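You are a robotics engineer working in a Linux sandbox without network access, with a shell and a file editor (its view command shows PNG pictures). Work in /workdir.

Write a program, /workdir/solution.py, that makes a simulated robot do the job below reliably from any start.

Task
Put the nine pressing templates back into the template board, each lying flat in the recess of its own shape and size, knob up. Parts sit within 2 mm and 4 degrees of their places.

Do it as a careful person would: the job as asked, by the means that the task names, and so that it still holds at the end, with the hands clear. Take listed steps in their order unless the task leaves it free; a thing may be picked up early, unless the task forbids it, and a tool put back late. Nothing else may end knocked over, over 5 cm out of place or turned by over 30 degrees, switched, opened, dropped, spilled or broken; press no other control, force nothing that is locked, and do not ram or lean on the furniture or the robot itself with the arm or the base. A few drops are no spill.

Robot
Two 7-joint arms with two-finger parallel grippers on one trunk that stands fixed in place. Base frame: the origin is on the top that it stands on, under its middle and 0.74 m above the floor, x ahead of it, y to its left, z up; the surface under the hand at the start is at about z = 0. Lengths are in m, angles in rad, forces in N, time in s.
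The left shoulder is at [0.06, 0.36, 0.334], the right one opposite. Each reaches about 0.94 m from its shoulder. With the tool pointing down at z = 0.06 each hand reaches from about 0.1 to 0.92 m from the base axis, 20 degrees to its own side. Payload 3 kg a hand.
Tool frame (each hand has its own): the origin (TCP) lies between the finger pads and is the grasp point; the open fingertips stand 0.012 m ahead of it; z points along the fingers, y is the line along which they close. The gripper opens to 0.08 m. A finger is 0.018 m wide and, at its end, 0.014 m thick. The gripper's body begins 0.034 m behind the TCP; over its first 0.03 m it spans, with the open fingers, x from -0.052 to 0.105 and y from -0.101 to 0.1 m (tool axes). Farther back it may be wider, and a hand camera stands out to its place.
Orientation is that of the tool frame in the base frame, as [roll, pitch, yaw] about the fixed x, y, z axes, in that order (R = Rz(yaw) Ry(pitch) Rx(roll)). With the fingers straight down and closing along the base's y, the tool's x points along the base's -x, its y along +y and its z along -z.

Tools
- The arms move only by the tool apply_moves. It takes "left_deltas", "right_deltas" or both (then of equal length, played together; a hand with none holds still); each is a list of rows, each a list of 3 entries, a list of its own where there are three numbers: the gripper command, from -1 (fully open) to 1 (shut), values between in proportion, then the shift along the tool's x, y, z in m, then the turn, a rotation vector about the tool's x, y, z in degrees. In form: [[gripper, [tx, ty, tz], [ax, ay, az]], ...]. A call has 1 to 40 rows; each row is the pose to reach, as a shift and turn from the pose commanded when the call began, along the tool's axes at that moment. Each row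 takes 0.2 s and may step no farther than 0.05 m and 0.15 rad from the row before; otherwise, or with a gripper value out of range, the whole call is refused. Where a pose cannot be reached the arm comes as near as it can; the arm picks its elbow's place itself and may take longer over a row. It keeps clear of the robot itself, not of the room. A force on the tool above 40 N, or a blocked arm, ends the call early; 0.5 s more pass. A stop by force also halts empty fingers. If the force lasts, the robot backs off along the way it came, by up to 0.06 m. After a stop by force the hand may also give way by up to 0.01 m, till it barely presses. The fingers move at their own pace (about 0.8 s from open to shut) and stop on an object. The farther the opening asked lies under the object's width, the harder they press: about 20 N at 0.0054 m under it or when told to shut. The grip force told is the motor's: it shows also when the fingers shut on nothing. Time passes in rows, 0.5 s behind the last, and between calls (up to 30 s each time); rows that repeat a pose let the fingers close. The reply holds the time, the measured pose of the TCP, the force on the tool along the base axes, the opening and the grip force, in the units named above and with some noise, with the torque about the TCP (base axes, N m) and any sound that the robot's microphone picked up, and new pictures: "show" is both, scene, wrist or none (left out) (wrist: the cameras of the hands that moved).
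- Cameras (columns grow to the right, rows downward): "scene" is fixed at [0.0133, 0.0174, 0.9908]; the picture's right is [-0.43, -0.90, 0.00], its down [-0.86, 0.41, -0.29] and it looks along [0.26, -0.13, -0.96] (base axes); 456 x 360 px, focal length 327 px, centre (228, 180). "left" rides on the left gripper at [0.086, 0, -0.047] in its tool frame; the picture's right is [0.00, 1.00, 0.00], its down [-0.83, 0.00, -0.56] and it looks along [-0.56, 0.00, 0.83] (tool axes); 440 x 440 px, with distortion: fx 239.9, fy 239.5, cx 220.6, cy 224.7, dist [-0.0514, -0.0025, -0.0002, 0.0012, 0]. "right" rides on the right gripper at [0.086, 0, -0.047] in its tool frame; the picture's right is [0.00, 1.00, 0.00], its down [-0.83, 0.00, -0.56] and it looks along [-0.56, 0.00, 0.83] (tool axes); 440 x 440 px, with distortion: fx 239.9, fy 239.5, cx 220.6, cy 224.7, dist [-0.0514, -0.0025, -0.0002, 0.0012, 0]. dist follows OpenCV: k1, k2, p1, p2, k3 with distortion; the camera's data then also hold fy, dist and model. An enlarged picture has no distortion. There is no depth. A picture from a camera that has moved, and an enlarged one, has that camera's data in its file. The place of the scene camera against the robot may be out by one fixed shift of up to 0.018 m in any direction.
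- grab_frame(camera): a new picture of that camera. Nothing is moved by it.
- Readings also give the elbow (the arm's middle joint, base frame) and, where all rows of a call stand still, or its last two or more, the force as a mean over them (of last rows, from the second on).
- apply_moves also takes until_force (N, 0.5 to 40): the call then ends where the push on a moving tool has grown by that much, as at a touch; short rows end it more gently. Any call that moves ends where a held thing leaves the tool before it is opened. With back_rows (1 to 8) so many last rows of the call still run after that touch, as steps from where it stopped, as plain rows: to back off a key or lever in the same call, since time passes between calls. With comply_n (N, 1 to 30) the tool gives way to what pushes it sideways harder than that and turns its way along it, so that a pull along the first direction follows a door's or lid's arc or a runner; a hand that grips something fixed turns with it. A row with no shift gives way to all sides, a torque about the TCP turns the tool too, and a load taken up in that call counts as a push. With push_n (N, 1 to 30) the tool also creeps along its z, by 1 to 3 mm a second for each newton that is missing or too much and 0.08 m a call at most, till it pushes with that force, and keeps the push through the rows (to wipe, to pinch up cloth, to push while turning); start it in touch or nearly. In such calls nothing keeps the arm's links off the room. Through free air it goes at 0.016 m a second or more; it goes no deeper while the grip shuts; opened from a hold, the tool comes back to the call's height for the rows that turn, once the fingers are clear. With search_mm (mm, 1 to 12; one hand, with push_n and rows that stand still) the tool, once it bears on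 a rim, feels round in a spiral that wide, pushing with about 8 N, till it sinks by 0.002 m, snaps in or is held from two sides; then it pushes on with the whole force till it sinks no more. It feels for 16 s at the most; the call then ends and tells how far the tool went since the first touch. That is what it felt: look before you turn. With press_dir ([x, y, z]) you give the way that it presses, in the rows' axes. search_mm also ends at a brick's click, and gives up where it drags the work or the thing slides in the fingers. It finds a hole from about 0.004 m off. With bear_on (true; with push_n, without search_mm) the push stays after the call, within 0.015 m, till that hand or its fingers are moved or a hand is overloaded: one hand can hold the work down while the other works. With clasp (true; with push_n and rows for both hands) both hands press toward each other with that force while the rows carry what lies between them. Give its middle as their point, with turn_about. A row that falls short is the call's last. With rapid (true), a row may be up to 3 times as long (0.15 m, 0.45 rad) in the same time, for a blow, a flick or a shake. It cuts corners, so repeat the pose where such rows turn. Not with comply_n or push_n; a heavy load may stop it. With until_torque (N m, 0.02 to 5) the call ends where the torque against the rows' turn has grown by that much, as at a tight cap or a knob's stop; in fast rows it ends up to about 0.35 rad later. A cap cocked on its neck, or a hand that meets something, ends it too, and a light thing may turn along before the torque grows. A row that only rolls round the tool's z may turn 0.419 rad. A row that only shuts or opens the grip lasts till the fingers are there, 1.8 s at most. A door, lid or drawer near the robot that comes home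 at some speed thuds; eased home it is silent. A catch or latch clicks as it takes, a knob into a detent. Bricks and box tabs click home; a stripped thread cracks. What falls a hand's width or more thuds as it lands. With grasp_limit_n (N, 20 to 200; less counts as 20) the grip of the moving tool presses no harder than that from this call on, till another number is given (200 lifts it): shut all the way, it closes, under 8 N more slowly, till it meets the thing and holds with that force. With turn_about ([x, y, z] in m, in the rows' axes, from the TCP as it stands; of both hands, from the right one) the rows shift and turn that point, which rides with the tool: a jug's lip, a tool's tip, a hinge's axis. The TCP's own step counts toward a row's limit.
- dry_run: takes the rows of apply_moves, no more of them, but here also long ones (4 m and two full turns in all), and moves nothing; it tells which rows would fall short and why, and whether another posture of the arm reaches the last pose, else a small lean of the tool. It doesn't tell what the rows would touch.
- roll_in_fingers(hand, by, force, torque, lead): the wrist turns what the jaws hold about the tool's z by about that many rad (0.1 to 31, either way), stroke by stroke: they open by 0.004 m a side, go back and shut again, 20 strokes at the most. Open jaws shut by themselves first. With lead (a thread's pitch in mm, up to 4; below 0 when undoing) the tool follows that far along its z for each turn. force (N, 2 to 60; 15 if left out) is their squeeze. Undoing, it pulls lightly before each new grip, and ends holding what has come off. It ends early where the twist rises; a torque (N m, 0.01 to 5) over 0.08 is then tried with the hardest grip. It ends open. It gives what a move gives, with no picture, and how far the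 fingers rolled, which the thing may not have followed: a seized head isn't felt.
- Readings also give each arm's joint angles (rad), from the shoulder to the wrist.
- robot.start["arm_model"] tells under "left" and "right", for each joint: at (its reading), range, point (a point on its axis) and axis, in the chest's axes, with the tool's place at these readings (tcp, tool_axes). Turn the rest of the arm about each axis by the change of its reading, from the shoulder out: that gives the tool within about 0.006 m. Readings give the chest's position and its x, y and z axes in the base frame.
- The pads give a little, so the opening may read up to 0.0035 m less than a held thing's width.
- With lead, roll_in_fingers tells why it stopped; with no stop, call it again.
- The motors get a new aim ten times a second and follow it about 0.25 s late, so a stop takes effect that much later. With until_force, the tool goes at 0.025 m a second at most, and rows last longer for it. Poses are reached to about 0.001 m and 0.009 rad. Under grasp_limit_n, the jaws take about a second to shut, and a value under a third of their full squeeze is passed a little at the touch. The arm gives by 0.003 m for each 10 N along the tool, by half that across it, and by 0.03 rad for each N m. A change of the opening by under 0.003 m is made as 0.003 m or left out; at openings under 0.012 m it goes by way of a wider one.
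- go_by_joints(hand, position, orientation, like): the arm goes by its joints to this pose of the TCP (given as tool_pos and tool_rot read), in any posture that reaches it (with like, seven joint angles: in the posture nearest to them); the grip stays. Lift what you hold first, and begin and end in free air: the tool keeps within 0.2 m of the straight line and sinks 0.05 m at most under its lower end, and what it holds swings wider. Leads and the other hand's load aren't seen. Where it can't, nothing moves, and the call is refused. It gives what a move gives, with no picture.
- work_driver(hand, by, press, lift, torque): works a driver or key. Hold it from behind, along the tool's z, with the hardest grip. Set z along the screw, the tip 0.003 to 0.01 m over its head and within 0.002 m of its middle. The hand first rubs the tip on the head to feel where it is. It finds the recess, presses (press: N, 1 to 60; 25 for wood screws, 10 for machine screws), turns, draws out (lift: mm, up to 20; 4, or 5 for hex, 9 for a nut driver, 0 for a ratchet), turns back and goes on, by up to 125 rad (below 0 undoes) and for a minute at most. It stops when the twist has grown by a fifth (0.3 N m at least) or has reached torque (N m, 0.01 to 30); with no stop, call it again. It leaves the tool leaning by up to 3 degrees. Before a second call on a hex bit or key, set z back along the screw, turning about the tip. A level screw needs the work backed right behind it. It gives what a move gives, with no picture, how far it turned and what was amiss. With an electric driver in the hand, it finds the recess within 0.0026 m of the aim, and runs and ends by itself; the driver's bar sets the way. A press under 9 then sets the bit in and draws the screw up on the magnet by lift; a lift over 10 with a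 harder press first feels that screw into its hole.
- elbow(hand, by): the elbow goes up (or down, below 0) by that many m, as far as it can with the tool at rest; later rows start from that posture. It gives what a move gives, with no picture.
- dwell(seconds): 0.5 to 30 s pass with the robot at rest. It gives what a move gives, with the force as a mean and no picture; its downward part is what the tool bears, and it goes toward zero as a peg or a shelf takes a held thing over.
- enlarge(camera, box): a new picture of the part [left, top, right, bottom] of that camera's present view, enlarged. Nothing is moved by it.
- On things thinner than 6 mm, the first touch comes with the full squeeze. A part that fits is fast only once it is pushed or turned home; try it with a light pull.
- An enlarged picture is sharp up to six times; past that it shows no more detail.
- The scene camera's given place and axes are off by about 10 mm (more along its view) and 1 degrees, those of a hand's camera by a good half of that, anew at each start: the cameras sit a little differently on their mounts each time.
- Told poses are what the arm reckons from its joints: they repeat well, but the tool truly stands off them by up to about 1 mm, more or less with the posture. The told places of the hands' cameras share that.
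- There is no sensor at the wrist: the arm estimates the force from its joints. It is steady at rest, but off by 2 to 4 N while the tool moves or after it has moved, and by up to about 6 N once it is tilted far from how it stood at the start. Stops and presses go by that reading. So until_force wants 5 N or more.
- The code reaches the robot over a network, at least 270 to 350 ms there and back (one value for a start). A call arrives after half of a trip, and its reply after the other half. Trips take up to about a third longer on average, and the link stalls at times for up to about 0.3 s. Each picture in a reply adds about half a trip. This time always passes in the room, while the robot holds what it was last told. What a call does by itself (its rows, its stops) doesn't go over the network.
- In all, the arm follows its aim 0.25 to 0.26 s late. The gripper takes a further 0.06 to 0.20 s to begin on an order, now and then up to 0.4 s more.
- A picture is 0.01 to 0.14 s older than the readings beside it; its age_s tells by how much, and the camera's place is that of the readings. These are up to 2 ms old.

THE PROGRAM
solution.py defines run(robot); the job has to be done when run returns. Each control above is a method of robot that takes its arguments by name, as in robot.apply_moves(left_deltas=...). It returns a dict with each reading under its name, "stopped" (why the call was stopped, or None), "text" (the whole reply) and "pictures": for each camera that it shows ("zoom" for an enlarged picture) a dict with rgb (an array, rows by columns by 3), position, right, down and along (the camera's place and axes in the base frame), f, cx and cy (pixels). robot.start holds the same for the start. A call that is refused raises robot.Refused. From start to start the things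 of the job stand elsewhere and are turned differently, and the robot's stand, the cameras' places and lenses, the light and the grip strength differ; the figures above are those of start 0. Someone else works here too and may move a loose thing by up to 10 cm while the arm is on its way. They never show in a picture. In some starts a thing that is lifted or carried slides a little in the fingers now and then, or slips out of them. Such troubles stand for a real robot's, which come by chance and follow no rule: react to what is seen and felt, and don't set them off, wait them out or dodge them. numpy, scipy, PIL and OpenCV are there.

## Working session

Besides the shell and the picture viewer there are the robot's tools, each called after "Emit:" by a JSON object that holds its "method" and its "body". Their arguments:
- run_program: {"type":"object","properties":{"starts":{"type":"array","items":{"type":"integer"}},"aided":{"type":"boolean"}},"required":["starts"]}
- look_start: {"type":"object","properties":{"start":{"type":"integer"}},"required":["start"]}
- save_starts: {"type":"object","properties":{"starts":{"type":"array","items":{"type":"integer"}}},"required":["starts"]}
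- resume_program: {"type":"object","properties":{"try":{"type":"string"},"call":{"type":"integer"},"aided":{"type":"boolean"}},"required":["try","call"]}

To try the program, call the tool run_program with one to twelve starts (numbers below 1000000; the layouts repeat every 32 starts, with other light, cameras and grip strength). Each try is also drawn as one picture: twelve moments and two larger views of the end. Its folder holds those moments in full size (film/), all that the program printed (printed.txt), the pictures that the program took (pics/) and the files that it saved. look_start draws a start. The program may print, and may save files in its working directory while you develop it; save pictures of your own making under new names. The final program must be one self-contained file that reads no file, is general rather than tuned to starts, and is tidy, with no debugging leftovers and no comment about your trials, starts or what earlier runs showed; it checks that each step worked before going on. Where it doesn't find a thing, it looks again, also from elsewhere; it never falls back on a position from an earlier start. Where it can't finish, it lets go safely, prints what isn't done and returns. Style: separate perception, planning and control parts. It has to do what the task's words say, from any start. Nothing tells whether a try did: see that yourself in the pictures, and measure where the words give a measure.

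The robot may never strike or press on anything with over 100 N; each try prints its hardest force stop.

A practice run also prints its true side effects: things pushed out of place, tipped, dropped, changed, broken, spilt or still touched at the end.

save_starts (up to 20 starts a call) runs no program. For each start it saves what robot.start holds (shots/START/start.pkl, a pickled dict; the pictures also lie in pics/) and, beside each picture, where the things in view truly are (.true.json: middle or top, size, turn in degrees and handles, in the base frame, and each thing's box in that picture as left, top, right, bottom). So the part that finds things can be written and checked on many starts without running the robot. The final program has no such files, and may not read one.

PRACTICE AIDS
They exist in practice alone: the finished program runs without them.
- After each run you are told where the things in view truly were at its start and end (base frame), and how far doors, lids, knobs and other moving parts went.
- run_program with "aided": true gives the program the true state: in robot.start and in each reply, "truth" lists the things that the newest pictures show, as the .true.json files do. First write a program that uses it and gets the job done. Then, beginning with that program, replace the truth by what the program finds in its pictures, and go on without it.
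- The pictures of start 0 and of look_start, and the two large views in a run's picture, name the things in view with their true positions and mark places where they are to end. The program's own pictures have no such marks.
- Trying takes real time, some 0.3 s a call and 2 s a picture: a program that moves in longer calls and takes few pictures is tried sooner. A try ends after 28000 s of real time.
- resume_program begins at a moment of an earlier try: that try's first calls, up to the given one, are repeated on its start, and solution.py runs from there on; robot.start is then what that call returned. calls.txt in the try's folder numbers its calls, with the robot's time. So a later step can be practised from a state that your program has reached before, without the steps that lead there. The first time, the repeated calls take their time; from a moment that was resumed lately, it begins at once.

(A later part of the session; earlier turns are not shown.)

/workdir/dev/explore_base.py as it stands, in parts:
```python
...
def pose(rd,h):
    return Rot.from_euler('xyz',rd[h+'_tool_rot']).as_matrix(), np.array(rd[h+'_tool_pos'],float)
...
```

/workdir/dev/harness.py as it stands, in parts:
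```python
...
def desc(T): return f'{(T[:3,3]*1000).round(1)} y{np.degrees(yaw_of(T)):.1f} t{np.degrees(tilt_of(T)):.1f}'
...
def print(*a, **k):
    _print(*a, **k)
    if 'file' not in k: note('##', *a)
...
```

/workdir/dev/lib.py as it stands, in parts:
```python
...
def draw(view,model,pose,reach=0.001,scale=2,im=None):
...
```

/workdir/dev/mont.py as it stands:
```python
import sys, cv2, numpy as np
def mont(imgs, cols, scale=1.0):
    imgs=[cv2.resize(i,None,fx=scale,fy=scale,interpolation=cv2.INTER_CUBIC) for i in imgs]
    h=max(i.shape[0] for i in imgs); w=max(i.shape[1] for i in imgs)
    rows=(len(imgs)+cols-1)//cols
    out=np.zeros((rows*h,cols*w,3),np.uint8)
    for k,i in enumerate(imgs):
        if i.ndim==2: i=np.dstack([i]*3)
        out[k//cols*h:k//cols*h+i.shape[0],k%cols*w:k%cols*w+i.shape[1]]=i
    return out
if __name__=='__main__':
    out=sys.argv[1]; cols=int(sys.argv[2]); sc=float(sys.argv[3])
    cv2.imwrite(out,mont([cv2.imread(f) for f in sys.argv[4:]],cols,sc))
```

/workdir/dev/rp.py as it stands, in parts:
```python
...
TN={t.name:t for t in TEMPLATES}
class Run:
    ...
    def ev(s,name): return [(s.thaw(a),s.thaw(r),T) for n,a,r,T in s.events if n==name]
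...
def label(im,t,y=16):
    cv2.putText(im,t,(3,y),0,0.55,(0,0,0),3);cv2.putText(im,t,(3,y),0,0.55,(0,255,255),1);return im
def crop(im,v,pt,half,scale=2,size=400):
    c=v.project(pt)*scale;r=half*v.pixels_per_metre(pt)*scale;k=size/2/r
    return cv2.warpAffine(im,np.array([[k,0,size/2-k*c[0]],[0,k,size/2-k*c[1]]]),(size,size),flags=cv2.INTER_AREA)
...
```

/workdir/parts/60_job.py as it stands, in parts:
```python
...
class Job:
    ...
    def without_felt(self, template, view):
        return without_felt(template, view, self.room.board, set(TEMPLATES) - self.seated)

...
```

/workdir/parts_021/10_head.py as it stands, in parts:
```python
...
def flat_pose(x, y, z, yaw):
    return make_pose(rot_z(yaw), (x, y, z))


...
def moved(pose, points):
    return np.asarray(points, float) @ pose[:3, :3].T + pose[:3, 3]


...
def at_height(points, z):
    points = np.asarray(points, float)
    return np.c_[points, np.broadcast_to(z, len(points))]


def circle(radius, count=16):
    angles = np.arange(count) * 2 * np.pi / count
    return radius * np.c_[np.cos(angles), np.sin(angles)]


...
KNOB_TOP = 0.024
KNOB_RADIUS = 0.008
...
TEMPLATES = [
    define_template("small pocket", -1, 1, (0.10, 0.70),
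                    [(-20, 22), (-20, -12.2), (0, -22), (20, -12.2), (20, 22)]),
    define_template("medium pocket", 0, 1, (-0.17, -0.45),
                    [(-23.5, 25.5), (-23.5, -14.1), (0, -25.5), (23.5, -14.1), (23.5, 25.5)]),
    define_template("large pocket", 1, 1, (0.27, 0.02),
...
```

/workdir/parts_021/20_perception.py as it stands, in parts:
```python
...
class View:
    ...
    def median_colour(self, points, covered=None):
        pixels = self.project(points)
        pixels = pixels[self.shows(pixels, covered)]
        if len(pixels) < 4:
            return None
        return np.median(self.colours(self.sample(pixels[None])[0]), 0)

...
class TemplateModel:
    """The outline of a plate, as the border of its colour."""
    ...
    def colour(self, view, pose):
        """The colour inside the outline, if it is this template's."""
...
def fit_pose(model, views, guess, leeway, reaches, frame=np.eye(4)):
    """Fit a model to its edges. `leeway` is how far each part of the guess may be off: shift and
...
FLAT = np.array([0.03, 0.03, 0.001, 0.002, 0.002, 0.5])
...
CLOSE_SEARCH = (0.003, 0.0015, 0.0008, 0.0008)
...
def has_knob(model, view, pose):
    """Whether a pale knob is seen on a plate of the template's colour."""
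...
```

Emit:
{"method": "run_program", "body": {"starts": [8,18,23,26,29,9], "aided": true}}

```text
start 8: the program ran to its end; ended at 717 s after 406 calls; force stops 0; side effects: none; picture: runs/022_start8/film.png
truly, at the start (base frame, m): template board middle [0.4, -0.315, 0.01], turned -90.0 degrees; cuff template middle [0.443, -0.519, 0.012], turned -13.0 degrees; placket template middle [0.24, -0.035, 0.012], turned -180.0 degrees; flap template middle [0.297, -0.1, 0.012], turned -148.0 degrees; red collar template middle [0.165, -0.257, 0.012], turned 174.0 degrees; round pocket template middle [0.472, -0.097, 0.012], turned -28.0 degrees; green collar template middle [0.383, -0.109, 0.012], turned -81.0 degrees; small pocket template middle [0.15, -0.527, 0.012], turned 107.0 degrees; medium pocket template middle [0.144, -0.089, 0.012], turned 167.0 degrees; large pocket template middle [0.217, -0.406, 0.012], turned 105.0 degrees; cone cup middle [0.462, 0.027, 0.007], turned -90.0 degrees; black die middle [0.446, -0.7, 0.024], turned -90.0 degrees; brass punch middle [0.498, -0.7, 0.038], turned -90.0 degrees; template leaflet middle [0.642, -0.31, 0.133], turned -89.0 degrees; cone cup middle [0.462, 0.115, 0.007], turned -90.0 degrees; felt pad middle [0.353, 0.041, 0.021], turned -90.0 degrees
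truly, at the end (base frame, m): template board middle [0.4, -0.315, 0.01], turned -90.0 degrees; cuff template middle [0.326, -0.226, 0.026], turned -90.0 degrees; placket template middle [0.327, -0.316, 0.026], turned -90.0 degrees; flap template middle [0.325, -0.402, 0.026], turned -90.0 degrees; red collar template middle [0.399, -0.228, 0.026], turned -90.0 degrees; round pocket template middle [0.4, -0.315, 0.026], turned -90.0 degrees; green collar template middle [0.399, -0.402, 0.026], turned -90.0 degrees; small pocket template middle [0.473, -0.227, 0.026], turned -90.0 degrees; medium pocket template middle [0.474, -0.315, 0.026], turned -90.0 degrees; large pocket template middle [0.474, -0.402, 0.026], turned -90.0 degrees; brass punch middle [0.498, -0.7, 0.038], turned -90.0 degrees; black die middle [0.446, -0.7, 0.024], turned -90.0 degrees
green collar: in its recess
round pocket: in its recess
flap: in its recess
cuff: in its recess
small pocket: in its recess
large pocket: in its recess
medium pocket: in its recess
placket: it stayed 3.3 mm above its seat
placket: in its recess
red collar: in its recess
cuff: in its recess
cuff: in its recess
Not done: cuff

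start 18: the program ran to its end; ended at 774 s after 421 calls; force stops 0; side effects: none; picture: runs/022_start18/film.png
truly, at the start (base frame, m): template board middle [0.4, -0.161, 0.01], turned -87.0 degrees; cuff template middle [0.191, -0.297, 0.012], turned 82.0 degrees; placket template middle [0.116, -0.104, 0.012], turned 107.0 degrees; flap template middle [0.223, -0.007, 0.012], turned -114.0 degrees; red collar template middle [0.356, -0.422, 0.012], turned 147.0 degrees; round pocket template middle [0.204, 0.179, 0.012], turned 122.0 degrees; green collar template middle [0.377, 0.129, 0.012], turned 47.0 degrees; small pocket template middle [0.439, -0.366, 0.012], turned 7.0 degrees; medium pocket template middle [0.172, 0.094, 0.012], turned 11.0 degrees; large pocket template middle [0.167, -0.209, 0.012], turned 105.0 degrees; template leaflet middle [0.641, -0.115, 0.133], turned -90.0 degrees; brass punch middle [0.498, -0.5, 0.038], turned -90.0 degrees; black die middle [0.446, -0.5, 0.024], turned -90.0 degrees; black punch middle [0.498, -0.55, 0.038], turned -90.0 degrees; punch block middle [0.472, -0.525, 0.012], turned -90.0 degrees; brass die middle [0.446, -0.55, 0.024], turned -90.0 degrees
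truly, at the end (base frame, m): template board middle [0.4, -0.161, 0.01], turned -87.0 degrees; cuff template middle [0.322, -0.077, 0.026], turned -87.0 degrees; placket template middle [0.325, -0.165, 0.026], turned -88.0 degrees; flap template middle [0.329, -0.252, 0.026], turned -87.0 degrees; red collar template middle [0.395, -0.074, 0.026], turned -87.0 degrees; round pocket template middle [0.4, -0.161, 0.026], turned -87.0 degrees; green collar template middle [0.403, -0.248, 0.026], turned -87.0 degrees; small pocket template middle [0.47, -0.07, 0.026], turned -87.0 degrees; medium pocket template middle [0.473, -0.158, 0.026], turned -87.0 degrees; large pocket template middle [0.477, -0.246, 0.026], turned -87.0 degrees; black punch middle [0.498, -0.55, 0.038], turned -90.0 degrees; brass punch middle [0.498, -0.5, 0.038], turned -90.0 degrees; brass die middle [0.446, -0.55, 0.024], turned -90.0 degrees; black die middle [0.446, -0.5, 0.024], turned -90.0 degrees; punch block middle [0.472, -0.525, 0.012], turned -90.0 degrees; slug pan middle [0.345, -0.614, 0.007], turned -96.0 degrees
medium pocket: in its recess
round pocket: the fingers didn't close on it
round pocket: it doesn't lie where it was seen before
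round pocket: in its recess
small pocket: in its recess
green collar: in its recess
flap: in its recess
red collar: in its recess
placket: in its recess
large pocket: in its recess
cuff: it isn't seen where it was
cuff: it isn't seen where it was
cuff: it isn't seen where it was
cuff: it isn't seen where it was
cuff: it doesn't lie where it was seen before
cuff: it doesn't lie where it was seen before
cuff: in its recess
All templates are in their recesses.

start 23: the program ran to its end; ended at 627 s after 348 calls; force stops 0; side effects: none; picture: runs/022_start23/film.png
truly, at the start (base frame, m): template board middle [0.391, -0.244, 0.01], turned -89.0 degrees; cuff template middle [0.475, -0.497, 0.012], turned 83.0 degrees; placket template middle [0.358, -0.004, 0.012], turned -52.0 degrees; flap template middle [0.172, 0.039, 0.012], turned 149.0 degrees; red collar template middle [0.303, -0.472, 0.012], turned 103.0 degrees; round pocket template middle [0.498, 0.031, 0.012], turned 106.0 degrees; green collar template middle [0.231, -0.185, 0.012], turned 84.0 degrees; small pocket template middle [0.222, -0.351, 0.012], turned -20.0 degrees; medium pocket template middle [0.074, -0.176, 0.012], turned -150.0 degrees; large pocket template middle [0.223, -0.473, 0.012], turned -107.0 degrees; template leaflet middle [0.638, -0.233, 0.133], turned -91.0 degrees; black die middle [0.446, -0.6, 0.024], turned -90.0 degrees; brass punch middle [0.498, -0.6, 0.038], turned -90.0 degrees; brass die middle [0.446, -0.65, 0.024], turned -90.0 degrees; cone cup middle [0.462, 0.127, 0.007], turned -90.0 degrees; black punch middle [0.498, -0.65, 0.038], turned -90.0 degrees
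truly, at the end (base frame, m): template board middle [0.391, -0.244, 0.01], turned -89.0 degrees; cuff template middle [0.316, -0.157, 0.026], turned -89.0 degrees; placket template middle [0.318, -0.246, 0.026], turned -90.0 degrees; flap template middle [0.318, -0.334, 0.026], turned -89.0 degrees; red collar template middle [0.39, -0.157, 0.026], turned -89.0 degrees; round pocket template middle [0.392, -0.244, 0.026], turned -89.0 degrees; green collar template middle [0.392, -0.332, 0.026], turned -89.0 degrees; small pocket template middle [0.464, -0.155, 0.026], turned -89.0 degrees; medium pocket template middle [0.465, -0.242, 0.026], turned -89.0 degrees; large pocket template middle [0.467, -0.33, 0.026], turned -89.0 degrees; brass punch middle [0.498, -0.6, 0.038], turned -90.0 degrees; black die middle [0.446, -0.6, 0.024], turned -90.0 degrees; black punch middle [0.498, -0.65, 0.038], turned -90.0 degrees; brass die middle [0.446, -0.65, 0.024], turned -90.0 degrees; punch block middle [0.472, -0.625, 0.012], turned -90.0 degrees
round pocket: in its recess
red collar: in its recess
cuff: in its recess
large pocket: in its recess
placket: in its recess
green collar: it doesn't lie where it was seen before
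green collar: in its recess
flap: in its recess
medium pocket: in its recess
small pocket: in its recess
All templates are in their recesses.

start 26: the program ran to its end; ended at 607 s after 345 calls; force stops 0; side effects: none; picture: runs/022_start26/film.png
truly, at the start (base frame, m): template board middle [0.402, -0.225, 0.01], turned -91.0 degrees; cuff template middle [0.399, -0.489, 0.012], turned 3.0 degrees; placket template middle [0.114, -0.013, 0.012], turned 54.0 degrees; flap template middle [0.185, -0.101, 0.012], turned -169.0 degrees; red collar template middle [0.204, -0.232, 0.012], turned 77.0 degrees; round pocket template middle [0.573, 0.093, 0.012], turned 14.0 degrees; green collar template middle [0.484, -0.001, 0.012], turned -143.0 degrees; small pocket template middle [0.419, -0.421, 0.012], turned -144.0 degrees; medium pocket template middle [0.333, 0.053, 0.012], turned -17.0 degrees; large pocket template middle [0.24, -0.472, 0.012], turned -85.0 degrees; brass punch middle [0.498, -0.6, 0.038], turned -90.0 degrees; black die middle [0.446, -0.6, 0.024], turned -90.0 degrees; black punch middle [0.498, -0.65, 0.038], turned -90.0 degrees; punch block middle [0.472, -0.625, 0.012], turned -90.0 degrees; brass die middle [0.446, -0.65, 0.024], turned -90.0 degrees; cone cup middle [0.462, 0.127, 0.007], turned -90.0 degrees
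truly, at the end (base frame, m): template board middle [0.402, -0.225, 0.01], turned -91.0 degrees; cuff template middle [0.329, -0.136, 0.026], turned -91.0 degrees; placket template middle [0.328, -0.224, 0.026], turned -91.0 degrees; flap template middle [0.325, -0.312, 0.026], turned -91.0 degrees; red collar template middle [0.403, -0.138, 0.026], turned -91.0 degrees; round pocket template middle [0.402, -0.225, 0.026], turned -91.0 degrees; green collar template middle [0.4, -0.312, 0.026], turned -91.0 degrees; small pocket template middle [0.477, -0.138, 0.026], turned -91.0 degrees; medium pocket template middle [0.476, -0.226, 0.026], turned -91.0 degrees; large pocket template middle [0.474, -0.314, 0.026], turned -91.0 degrees; brass punch middle [0.498, -0.6, 0.038], turned -90.0 degrees; black die middle [0.446, -0.6, 0.024], turned -90.0 degrees; black punch middle [0.498, -0.65, 0.038], turned -90.0 degrees; brass die middle [0.446, -0.65, 0.024], turned -90.0 degrees; punch block middle [0.472, -0.625, 0.012], turned -90.0 degrees
small pocket: in its recess
cuff: in its recess
medium pocket: in its recess
green collar: in its recess
large pocket: in its recess
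flap: in its recess
red collar: in its recess
placket: in its recess
round pocket: in its recess
All templates are in their recesses.

start 29: the program ran to its end; ended at 703 s after 393 calls; force stops 0; side effects: none; picture: runs/022_start29/film.png
truly, at the start (base frame, m): template board middle [0.391, -0.285, 0.01], turned -88.0 degrees; cuff template middle [0.518, -0.577, 0.012], turned -2.0 degrees; placket template middle [0.198, -0.297, 0.012], turned -23.0 degrees; flap template middle [0.216, -0.02, 0.012], turned 118.0 degrees; red collar template middle [0.283, -0.551, 0.012], turned -74.0 degrees; round pocket template middle [0.463, -0.055, 0.012], turned 114.0 degrees; green collar template middle [0.323, -0.092, 0.012], turned 75.0 degrees; small pocket template middle [0.212, -0.42, 0.012], turned -16.0 degrees; medium pocket template middle [0.179, -0.21, 0.012], turned -12.0 degrees; large pocket template middle [0.129, -0.536, 0.012], turned -44.0 degrees; template leaflet middle [0.627, -0.283, 0.133], turned -90.0 degrees; cone cup middle [0.462, 0.027, 0.007], turned -90.0 degrees; cone cup middle [0.462, 0.115, 0.007], turned -90.0 degrees; felt pad middle [0.353, 0.041, 0.021], turned -90.0 degrees; slug pan middle [0.345, -0.814, 0.007], turned -96.0 degrees; felt pad middle [0.353, 0.109, 0.021], turned -90.0 degrees
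truly, at the end (base frame, m): template board middle [0.391, -0.285, 0.01], turned -88.0 degrees; cuff template middle [0.314, -0.2, 0.026], turned -88.0 degrees; placket template middle [0.317, -0.288, 0.026], turned -87.0 degrees; flap template middle [0.319, -0.376, 0.026], turned -88.0 degrees; red collar template middle [0.386, -0.199, 0.026], turned -88.0 degrees; round pocket template middle [0.391, -0.285, 0.026], turned -88.0 degrees; green collar template middle [0.392, -0.372, 0.026], turned -88.0 degrees; small pocket template middle [0.462, -0.194, 0.026], turned -88.0 degrees; medium pocket template middle [0.465, -0.282, 0.026], turned -89.0 degrees; large pocket template middle [0.467, -0.37, 0.026], turned -88.0 degrees; brass punch middle [0.498, -0.7, 0.038], turned -90.0 degrees; black die middle [0.446, -0.7, 0.024], turned -90.0 degrees
green collar: in its recess
red collar: in its recess
round pocket: it doesn't lie where it was seen before
round pocket: in its recess
cuff: the move was stopped: stopped in row 5 (right hand): the held thing left the tool; the commanded pose is now the measured one
cuff: it has left the fingers
cuff: in its recess
large pocket: in its recess
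small pocket: in its recess
flap: in its recess
medium pocket: in its recess
placket: in its recess
All templates are in their recesses.

start 9: the program ran to its end; ended at 576 s after 341 calls; force stops 0; side effects: none; picture: runs/022_start9/film.png
truly, at the start (base frame, m): template board middle [0.408, -0.074, 0.01], turned -93.0 degrees; cuff template middle [0.554, -0.375, 0.012], turned -134.0 degrees; placket template middle [0.282, -0.31, 0.012], turned -129.0 degrees; flap template middle [0.209, 0.016, 0.012], turned -121.0 degrees; red collar template middle [0.197, -0.128, 0.012], turned -63.0 degrees; round pocket template middle [0.457, 0.132, 0.012], turned -157.0 degrees; green collar template middle [0.098, 0.036, 0.012], turned -8.0 degrees; small pocket template middle [0.386, -0.374, 0.012], turned -25.0 degrees; medium pocket template middle [0.369, 0.152, 0.012], turned 46.0 degrees; large pocket template middle [0.4, -0.292, 0.012], turned -68.0 degrees; brass punch middle [0.498, -0.5, 0.038], turned -90.0 degrees; cone cup middle [0.462, 0.227, 0.007], turned -90.0 degrees; black die middle [0.446, -0.5, 0.024], turned -90.0 degrees; template leaflet middle [0.641, -0.115, 0.133], turned -90.0 degrees; black punch middle [0.498, -0.55, 0.038], turned -90.0 degrees; cone cup middle [0.462, 0.315, 0.007], turned -90.0 degrees
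truly, at the end (base frame, m): template board middle [0.408, -0.074, 0.01], turned -93.0 degrees; cuff template middle [0.338, 0.018, 0.026], turned -93.0 degrees; placket template middle [0.333, -0.071, 0.026], turned -93.0 degrees; flap template middle [0.328, -0.158, 0.026], turned -93.0 degrees; red collar template middle [0.411, 0.013, 0.026], turned -93.0 degrees; round pocket template middle [0.408, -0.074, 0.026], turned -93.0 degrees; green collar template middle [0.402, -0.161, 0.026], turned -93.0 degrees; small pocket template middle [0.486, 0.011, 0.026], turned -93.0 degrees; medium pocket template middle [0.482, -0.078, 0.026], turned -93.0 degrees; large pocket template middle [0.478, -0.165, 0.026], turned -92.0 degrees; black punch middle [0.498, -0.55, 0.038], turned -90.0 degrees; brass punch middle [0.498, -0.5, 0.038], turned -90.0 degrees; brass die middle [0.446, -0.55, 0.024], turned -90.0 degrees; black die middle [0.446, -0.5, 0.024], turned -90.0 degrees; punch block middle [0.472, -0.525, 0.012], turned -90.0 degrees; slug pan middle [0.345, -0.614, 0.007], turned -96.0 degrees
round pocket: in its recess
large pocket: in its recess
medium pocket: in its recess
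flap: in its recess
small pocket: in its recess
cuff: in its recess
placket: it doesn't lie where it was seen before
placket: in its recess
red collar: in its recess
green collar: it stayed 3.5 mm above its seat
green collar: in its recess
All templates are in their recesses.
```

```bash
cd /workdir && grep -nE "cuff|placket" runs/022_start8/notes.txt | cut -c1-200; echo; grep -nE "cuff|round" runs/022_start18/notes.txt | cut -c1-220
```

```text
9:[122s c72 p21] search cuff [ 443.1 -518.6    0.7] y-13.2 t0.2 0.9 (18.0s)
10:[122s c72 p21] search placket [240.  -34.7   1.1] y-179.9 t0.3 0.93 (9.6s)
42:[263s c143 p33] plan cuff 2.5 right flip 0 lean 0.25 spot None (3.2s)
44:[274s c147 p34] refit_template cuff sup 1.00 n130 [ 443.1 -518.4    1.6] y-13.3 t0.0 TRUE [ 443. -519.   12.] y-13.0 t0 (0.2s)
45:[284s c154 p35] fit_grip cuff sup 0.90 n52 change [ 0.1  0.6 -0.3] [ 0.1 -0.   0.1] w0.0148 (0.2s)
46:[293s c159 p36] fit_grip cuff sup 0.97 n58 change [-0.4 -0.2  0. ] [-0.   0.3 -0. ] w0.0148 (0.0s)
51:[307s c169 p37] is_seated cuff True sup 0.82 n107 [-0.1  0.2  1.1] [-0.   0.1  0.1] tilt 1.2 TRUE [ 326. -226.   26.] y-90.0 t0 (0.0s)
52:[307s c169 p37] ## cuff: in its recess
91:[509s c284 p54] plan placket 1.7 left flip 0 lean 0.00 spot None (1.5s)
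92:[517s c288 p55] refit_template placket sup 1.00 n102 [241.4 -34.    0.3] y-179.9 t0.0 TRUE [240. -35.  12.] y-180.0 t0 (0.0s)
93:[527s c295 p56] fit_grip placket sup 1.00 n48 change [-0.  -1.4  0.6] [-0.4  0.3 -0.3] w0.0146 (0.0s)
94:[538s c300 p57] fit_grip placket sup 0.67 n33 change [ 0.1  0.7 -0.1] [ 0.1 -0.1  0.3] w0.0146 (0.1s)
98:[547s c306 p57] ## placket: it stayed 3.3 mm above its seat
99:[552s c310 p58] fit_grip placket sup 0.65 n32 change [-0.  -0.3  0. ] [-0.1  0.  -0. ] w0.0146 (0.1s)
103:[566s c320 p59] is_seated placket True sup 1.00 n101 [0.5 0.  0. ] [ 0.1  0.1 -0.2] tilt 1.3 TRUE [ 327. -316.   26.] y-90.0 t0 (0.0s)
104:[566s c320 p59] ## placket: in its recess
128:[656s c369 p67] fit_seated cuff None TRUE [ 326. -226.   26.] y-90.0 t0 (0.0s)
130:[662s c373 p68] is_seated cuff False sup 0.85 n111 [-0.5 -0.1 -0. ] [ 0.   0.  -0.4] tilt 2.9 TRUE [ 326. -226.   26.] y-90.0 t0 (0.0s)
131:[662s c373 p68] refit_template cuff sup 0.94 n122 [ 326.2 -225.8   14.5] y-90.5 t0.0 TRUE [ 326. -226.   26.] y-90.0 t0 (0.1s)
132:[662s c373 p68] fit_seated placket sup 1.00 n220 [-0.   1.1 -0.1] [ 0.   0.  -0.1] TRUE [ 327. -316.   26.] y-90.0 t0 (0.0s)
134:[662s c373 p68] plan cuff 1.4 right flip 0 lean 0.25 spot None (1.8s)
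136:[669s c376 p69] is_seated cuff True sup 0.78 n93 [0.5 0.2 0.5] [ 0.1 -0.  -0.1] tilt 2.1 TRUE [ 326. -226.   26.] y-90.0 t0 (0.0s)
137:[669s c376 p69] ## cuff: in its recess
148:[682s c385 p72] fit_seated cuff None TRUE [ 326. -226.   26.] y-90.0 t0 (0.0s)
150:[688s c389 p73] is_seated cuff False sup 0.80 n104 [-0.6 -0.2 -0. ] [ 0.   0.  -0.4] tilt 2.8 TRUE [ 326. -226.   26.] y-90.0 t0 (0.0s)
151:[688s c389 p73] refit_template cuff sup 0.95 n124 [ 326.3 -225.8   14.9] y-90.8 t0.0 TRUE [ 326. -226.   26.] y-90.0 t0 (0.1s)
152:[688s c389 p73] fit_seated placket sup 1.00 n221 [ 0.1  0.4 -0.1] [ 0.  -0.  -0.1] TRUE [ 327. -316.   26.] y-90.0 t0 (0.0s)
154:[688s c389 p73] plan cuff 1.4 right flip 0 lean 0.25 spot None (1.7s)
156:[694s c392 p74] is_seated cuff True sup 0.77 n92 [0.4 0.2 0.5] [ 0.1 -0.  -0.1] tilt 2.3 TRUE [ 326. -226.   26.] y-90.0 t0 (0.0s)
157:[694s c392 p74] ## cuff: in its recess
168:[708s c401 p77] fit_seated cuff None TRUE [ 326. -226.   26.] y-90.0 t0 (0.0s)
170:[713s c405 p78] is_seated cuff False sup 0.83 n108 [-0.5 -0.1 -0. ] [ 0.   0.  -0.4] tilt 2.9 TRUE [ 326. -226.   26.] y-90.0 t0 (0.0s)
171:[713s c405 p78] refit_template cuff sup 0.92 n119 [ 326.2 -225.8   14.5] y-90.6 t0.0 TRUE [ 326. -226.   26.] y-90.0 t0 (0.1s)
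172:[713s c405 p78] fit_seated placket sup 1.00 n220 [ 0.2  0.4 -0.1] [ 0.  -0.  -0.1] TRUE [ 327. -316.   26.] y-90.0 t0 (0.0s)
174:[717s c406 p78] ## Not done: cuff

7:[124s c70 p21] search round pocket [204.9 179.4   1.3] y123.3 t0.8 0.9 (2.8s)
9:[124s c70 p21] search cuff [ 190.8 -297.2   -0.3] y81.8 t0.1 0.9 (14.6s)
12:[124s c70 p21] plan cuff inf None flip 0 lean 0.00 spot None (3.4s)
23:[186s c91 p25] plan round pocket 0.5 right flip 0 lean 0.00 spot None (0.6s)
24:[193s c94 p26] refit_template round pocket sup 1.00 n122 [202.9 179.7   1.4] y122.0 t0.0 TRUE [204. 179.  12.] y122.0 t0 (0.2s)
25:[200s c98 p26] ## round pocket: the fingers didn't close on it
26:[205s c100 p26] plan round pocket 0.5 right flip 0 lean 0.00 spot None (0.8s)
27:[208s c103 p27] refit_template round pocket None (0.2s)
28:[210s c105 p28] search round pocket [169.7 130.9   1. ] y119.0 t0.4 0.95 (0.3s)
29:[210s c105 p28] refit_template round pocket sup 0.95 n105 [169.6 130.9   0.8] y119.0 t0.0 TRUE [171. 130.  12.] y119.0 t0 (0.1s)
30:[210s c105 p28] ## round pocket: it doesn't lie where it was seen before
31:[210s c105 p28] plan round pocket 0.3 right flip 0 lean 0.00 spot None (0.8s)
32:[215s c108 p29] refit_template round pocket sup 1.00 n126 [170.3 131.1   1.7] y118.8 t0.0 TRUE [171. 130.  12.] y119.0 t0 (0.1s)
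33:[226s c115 p30] fit_grip round pocket sup 0.73 n54 change [ 0.4 -0.2  0.1] [ 0.1 -0.2  0. ] w0.0147 (0.3s)
34:[233s c118 p31] fit_grip round pocket sup 0.99 n73 change [-0.6 -0.6 -0.1] [-0.3 -0.1 -0.1] w0.0147 (0.1s)
38:[245s c126 p32] is_seated round pocket True sup 1.00 n126 [-0.2  0.2  0.2] [ 0.1  0.  -0. ] tilt 0.4 TRUE [ 400. -161.   26.] y-87.0 t0 (0.1s)
39:[245s c126 p32] ## round pocket: in its recess
98:[497s c278 p59] plan cuff 10.3 left flip 0 lean 0.48 spot [249.5 109.1   0. ] y50.0 t0.0 (2.3s)
99:[509s c282 p60] refit_template cuff None (0.0s)
100:[511s c284 p61] search cuff [ 215.7 -298.6   16.8] y81.8 t0.5 0.58 (0.6s)
101:[511s c284 p61] refit_template cuff None (0.1s)
102:[511s c284 p61] ## cuff: it isn't seen where it was
103:[520s c288 p62] search cuff [ 190.2 -298.4    3.2] y82.1 t0.1 0.92 (0.9s)
104:[520s c288 p62] clues cuff [[0.19, -0.298, 0.003], [0.137, -0.354, 0.019], [0.265, -0.425, 0.019], [0.09, -0.285, 0.019], [0.338, -0.425, 0.019]] TRUE [ 191. -297.   12.] y82.0 t0 (0.9s)
105:[525s c291 p63] search cuff [ 190.9 -298.4    2.5] y82.3 t0.1 0.87 (0.5s)
106:[525s c291 p63] refit_template cuff sup 0.87 n113 [ 190.9 -298.4    2.2] y82.3 t0.0 TRUE [ 191. -297.   12.] y82.0 t0 (0.1s)
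107:[546s c303 p66] fit_fallen cuff 4 views sup 0.76 n375 [ 190.7 -298.4    1.8] y82.1 t1.9 (2.6s)
108:[546s c303 p66] search cuff [ 190.8 -297.6    1.6] y82.2 t0.5 0.81 (0.5s)
109:[546s c303 p66] refit_template cuff sup 0.79 n389 [ 190.7 -298.4    1.8] y82.3 t0.0 TRUE [ 191. -297.   12.] y82.0 t0 (0.2s)
110:[546s c303 p66] examine cuff at [ 0.19 -0.3   0.  ] -> [ 190.7 -298.4    1.8] y82.3 t0.0 TRUE [ 191. -297.   12.] y82.0 t0 (22.6s)
111:[546s c303 p66] plan cuff 10.1 left flip 0 lean 0.48 spot [249.5 109.1   0. ] y50.0 t0.0 (2.5s)
112:[559s c307 p67] refit_template cuff None (0.0s)
113:[561s c309 p68] search cuff [ 215.2 -298.7   17. ] y82.0 t0.3 0.6 (0.6s)
114:[561s c309 p68] refit_template cuff None (0.0s)
115:[561s c309 p68] ## cuff: it isn't seen where it was
116:[570s c313 p69] search cuff [ 190.4 -298.2    3.2] y82.1 t0.1 0.93 (1.2s)
117:[570s c313 p69] clues cuff [[0.19, -0.298, 0.003], [0.303, -0.425, 0.019], [0.089, -0.285, 0.019]] TRUE [ 191. -297.   12.] y82.0 t0 (1.2s)
118:[575s c316 p70] search cuff [ 190.6 -298.5    2.4] y82.3 t0.1 0.88 (0.5s)
119:[575s c316 p70] refit_template cuff sup 0.88 n115 [ 190.6 -298.5    2.1] y82.3 t0.0 TRUE [ 191. -297.   12.] y82.0 t0 (0.0s)
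120:[596s c328 p73] fit_fallen cuff 4 views sup 0.78 n385 [ 190.7 -298.5    2. ] y82.2 t0.3 (2.6s)
121:[596s c328 p73] search cuff [ 191.  -297.4    1.7] y82.2 t0.6 0.82 (0.4s)
122:[596s c328 p73] refit_template cuff sup 0.78 n384 [ 190.7 -298.5    2. ] y82.2 t0.0 TRUE [ 191. -297.   12.] y82.0 t0 (0.2s)
123:[596s c328 p73] examine cuff at [ 0.19 -0.3   0.  ] -> [ 190.7 -298.5    2. ] y82.2 t0.0 TRUE [ 191. -297.   12.] y82.0 t0 (28.9s)
124:[596s c328 p73] plan cuff 10.1 left flip 0 lean 0.48 spot [249.5 109.1   0. ] y50.0 t0.0 (2.6s)
125:[609s c332 p74] refit_template cuff None (0.0s)
126:[611s c334 p75] search cuff [ 215.5 -298.5   16.9] y82.0 t0.3 0.61 (0.7s)
127:[611s c334 p75] refit_template cuff None (0.0s)
128:[611s c334 p75] ## cuff: it isn't seen where it was
129:[620s c338 p76] search cuff [ 190.3 -298.     3. ] y82.1 t0.0 0.93 (0.9s)
130:[620s c338 p76] clues cuff [[0.19, -0.298, 0.003], [0.304, -0.425, 0.019], [0.281, -0.234, 0.019], [0.09, -0.285, 0.019]] TRUE [ 191. -297.   12.] y82.0 t0 (1.0s)
131:[626s c341 p77] search cuff [ 190.9 -298.     2.6] y82.3 t0.1 0.88 (0.6s)
132:[626s c341 p77] refit_template cuff sup 0.89 n116 [ 190.9 -298.     2.3] y82.3 t0.0 TRUE [ 191. -297.   12.] y82.0 t0 (0.0s)
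133:[646s c353 p80] fit_fallen cuff 4 views sup 0.78 n387 [ 190.8 -297.8    1.7] y82.3 t0.7 (2.4s)
134:[646s c353 p80] search cuff [ 190.9 -297.3    1.7] y82.3 t0.5 0.9 (0.4s)
135:[646s c353 p80] refit_template cuff sup 0.80 n395 [ 190.9 -297.6    1.7] y82.3 t0.0 TRUE [ 191. -297.   12.] y82.0 t0 (0.2s)
136:[646s c353 p80] examine cuff at [ 0.19 -0.3   0.  ] -> [ 190.9 -297.6    1.7] y82.3 t0.0 TRUE [ 191. -297.   12.] y82.0 t0 (25.9s)
137:[646s c353 p80] plan cuff 10.1 left flip 0 lean 0.48 spot [249.5 109.1   0. ] y50.0 t0.0 (2.3s)
138:[659s c357 p81] refit_template cuff None (0.0s)
139:[661s c359 p82] search cuff [ 215.  -298.4   16.9] y82.0 t0.3 0.57 (0.6s)
140:[661s c359 p82] refit_template cuff None (0.0s)
141:[661s c359 p82] ## cuff: it isn't seen where it was
142:[670s c363 p83] search cuff [ 190.2 -298.     3.1] y82.1 t0.0 0.93 (0.8s)
143:[670s c363 p83] clues cuff [[0.19, -0.298, 0.003], [0.303, -0.425, 0.019], [0.281, -0.229, 0.019], [0.091, -0.286, 0.019]] TRUE [ 191. -297.   12.] y82.0 t0 (0.8s)
144:[675s c366 p84] search cuff [ 190.9 -298.2    2.5] y82.3 t0.0 0.89 (0.5s)
145:[675s c366 p84] refit_template cuff sup 0.90 n117 [ 190.9 -298.2    2.2] y82.3 t0.0 TRUE [ 191. -297.   12.] y82.0 t0 (0.1s)
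146:[695s c377 p87] fit_fallen cuff 4 views sup 0.78 n386 [ 190.9 -297.6    1.5] y82.3 t0.6 (2.4s)
147:[695s c377 p87] search cuff [ 190.8 -297.5    1.5] y82.2 t0.4 0.83 (0.5s)
148:[695s c377 p87] refit_template cuff sup 0.78 n387 [ 190.9 -297.6    1.5] y82.3 t0.0 TRUE [ 191. -297.   12.] y82.0 t0 (0.3s)
149:[695s c377 p87] examine cuff at [ 0.19 -0.3   0.  ] -> [ 190.9 -297.6    1.5] y82.3 t0.0 TRUE [ 191. -297.   12.] y82.0 t0 (25.1s)
150:[695s c377 p87] plan cuff 10.1 left flip 0 lean 0.48 spot [249.5 109.1   0. ] y50.0 t0.0 (2.5s)
151:[708s c381 p88] refit_template cuff None (0.1s)
152:[710s c383 p89] search cuff [ 215.5 -298.7   16.8] y81.8 t0.5 0.57 (0.6s)
153:[710s c383 p89] refit_template cuff sup 0.58 n67 [ 213.4 -298.7   15.5] y80.1 t2.0 TRUE [ 191. -297.   12.] y82.0 t0 (0.0s)
154:[710s c383 p89] ## cuff: it doesn't lie where it was seen before
155:[710s c383 p89] plan cuff 3.4 left flip 0 lean 0.20 spot None (1.1s)
156:[717s c386 p90] refit_template cuff sup 0.90 n103 [ 193.2 -297.1    3.4] y81.1 t6.9 TRUE [ 191. -297.   12.] y82.0 t0 (0.0s)
157:[717s c386 p90] ## cuff: it doesn't lie where it was seen before
158:[717s c386 p90] plan cuff 4.1 left flip 0 lean 0.20 spot None (0.7s)
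159:[721s c389 p91] refit_template cuff sup 0.84 n96 [ 193.8 -296.8    3.7] y81.2 t6.8 TRUE [ 191. -297.   12.] y82.0 t0 (0.1s)
160:[723s c391 p92] search cuff [ 194.9 -297.3    2.6] y82.6 t0.5 0.67 (0.3s)
161:[723s c391 p92] refit_template cuff sup 0.93 n106 [ 191.8 -296.8    1.7] y82.4 t8.3 TRUE [ 191. -297.   12.] y82.0 t0 (0.0s)
162:[734s c398 p93] fit_grip cuff sup 0.96 n80 change [-0.4  0.   0.9] [-6.7 -0.5 -0.4] w0.0147 (0.1s)
163:[744s c403 p94] fit_grip cuff sup 0.99 n83 change [-0.4 -0.3 -0.7] [-0.2  0.   0.1] w0.0147 (0.0s)
168:[759s c413 p95] is_seated cuff True sup 1.00 n113 [ 0.4 -1.   0.5] [0.1 0.1 0.8] tilt 0.7 TRUE [322. -77.  26.] y-87.0 t0 (0.0s)
169:[759s c413 p95] ## cuff: in its recess
176:[769s c419 p97] fit_seated round pocket sup 0.84 n211 [-0.2  0.3  0.2] [-0.   0.  -0.2] TRUE [ 400. -161.   26.] y-87.0 t0 (0.0s)
178:[769s c419 p97] fit_seated cuff sup 0.55 n144 [ 0.7  0.3 -0.1] [-0.   0.1  1.1] TRUE [322. -77.  26.] y-87.0 t0 (0.0s)
```

```bash
cd /workdir/dev && cat lib.py | head -40; cat v1.py; cat e37.py
```

```text
import glob,pickle,sys,cv2,numpy as np
sys.path.insert(0,'/workdir/dev')
from mont import mont
for _f in sorted(glob.glob('/workdir/parts/*.py')):
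    exec(compile(open(_f).read(),_f,'exec'))
np.set_printoptions(precision=2,suppress=True,linewidth=200)
def draw(view,model,pose,reach=0.001,scale=2,im=None):
    if im is None:
        im=np.clip(view.rgb[...,::-1],0,255).astype(np.uint8).copy(); im[view.hidden>0]//=2
        im=cv2.resize(im,None,fx=scale,fy=scale,interpolation=cv2.INTER_CUBIC)
    P,A,E=measure_outline(model,view,pose,reach)
    if len(P):
      U=view.project(moved(pose,P))
      for u,e in zip(U,E):
        ok=np.linalg.norm(u-e)<max(1,0.0005*view.pixels_per_metre(pose[:3,3]))
        cv2.circle(im,tuple(((u+.5)*scale-.5).round().astype(int)),1,(0,255,0) if ok else (0,0,255),-1)
    return im
def desc(T): return f'{(T[:3,3]*1000).round(2)} yaw {np.degrees(yaw_of(T)):.2f} tilt {np.degrees(tilt_of(T)):.2f}'
from rp import *
r=Run(sys.argv[1])
ims=[]
for i in map(int,sys.argv[2:]):
    p,png,a=r.pics[i]; im=cv2.imdecode(png,1)[...,::-1].copy()
    ims.append(label(cv2.resize(im,(520,520),interpolation=cv2.INTER_CUBIC),f'{i} f{p["f"]:.0f} {im.shape[0]}'))
cv2.imwrite('../view/a.png',mont(ims,3))
from rp import *
import os
rows=[]
for d in sorted(glob.glob('/workdir/runs/*')):
    if not os.path.exists(d+'/log.pkl'): continue
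    n=os.path.basename(d).replace('start','')
    try: R=Run(n);E=R.ev('is_seated')
    except Exception as e: continue
    for (t,v,b),r,T in E:
        v=v[0] if isinstance(v,list) else v
        tr=T.get(t.name+' template');seat=b@t.seat;m=TemplateModel(t,sunk=True)
        f=fit_pose(m,[v],seat,SEAT_PLAY,CLOSE_SEARCH[1:]);g=fit_pose(m,[v],f.pose,SEAT_LEEWAY,CLOSE_SEARCH[1:])
        h=moved(inverse(b)@g.pose,at_height(t.outline,0))[:,2];ok=fit_seated(t,[v],b) is not None
        true=tr and tr['centre'][2]<0.0265 and tr.get('tilt',0)<=1
        ray=(seat[:3,3]-v.position);ang=np.degrees(np.arccos(-ray[2]/np.linalg.norm(ray)))
        new=is_seated(t,v,b)
        if t.is_black or not true or not new: print(n,v.id,t.name[:6],'TRUE' if true else ('NO',tr and (tr['centre'][2],tr.get('tilt'))),'->',new,ok,f'sup {f.support:.2f} free {g.support:.2f} ptp {np.ptp(h)*1000:.1f} mean {h.mean()*1000+4.5:.1f} ang {ang:.0f} sd {np.degrees(g.spread()[3:5])}',sdesc(inverse(seat)@f.pose))
        rows.append((bool(true),new))
print(len(rows),sum(a for a,b in rows))
```

```bash
cd /workdir/dev && cat > e43.py <<'EOF'
from rp import *
R=Run('22_18');ims=[];t=TN['cuff'];m=TemplateModel(t)
for (tt,views,g,b),r,T in R.ev('refit_template'):
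    if tt is t and views[0].id in (60,90,91,63):
        v=views[0];pose=flat_pose(0.191,-0.2975,0.001,np.radians(82))
        pl=without_felt(t,v,b,set(TEMPLATES)-{t})
        ims.append(label(crop(draw(pl,m,pose,0.002),v,pose[:3,3],0.07,size=500),f'{v.id}'))
        ims.append(label(crop(cv2.resize(np.clip(v.rgb[...,::-1],0,255).astype(np.uint8),None,fx=2,fy=2),v,pose[:3,3],0.07,size=500),f'{v.id}'))
        f=fit_pose(m,[pl],pose,FLAT,CLOSE_SEARCH);print(v.id,desc(f.pose),f.support,f.count,has_knob(m,v,f.pose),m.colour(v,f.pose),[v.median_colour(moved(f.pose,at_height(circle(0.003),z))) for z in (KNOB_TOP,KNOB_TOP-KNOB_RADIUS)])
cv2.imwrite('../view/a.png',mont(ims[:6],3))
EOF
python3 e43.py
```

```text
60 [ 192.75 -298.42    1.26] yaw 74.71 tilt 0.01 0.27586206896551724 32 False [ 0.   -0.03  4.29] [array([0.01, 0.03, 5.2 ]), array([0.02, 0.07, 4.39])]
63 [ 190.91 -298.38    2.34] yaw 82.26 tilt 0.00 0.8692307692307693 113 True [ 0.   -0.03  4.25] [array([0.01, 0.03, 5.19]), array([0.01, 0.03, 5.19])]
63 [ 190.91 -298.38    2.34] yaw 82.26 tilt 0.00 0.8692307692307693 113 True [ 0.   -0.03  4.25] [array([0.01, 0.03, 5.19]), array([0.01, 0.03, 5.19])]
90 [ 190.87 -297.06    2.48] yaw 82.40 tilt 0.01 0.5789473684210527 66 True [ 0.   -0.03  4.18] [array([0.01, 0.03, 5.21]), array([0.02, 0.07, 4.82])]
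91 [ 191.41 -296.8     2.94] yaw 82.45 tilt 0.02 0.631578947368421 72 True [ 0.   -0.03  4.18] [array([0.01, 0.03, 5.22]), array([0.03, 0.09, 4.63])]
```

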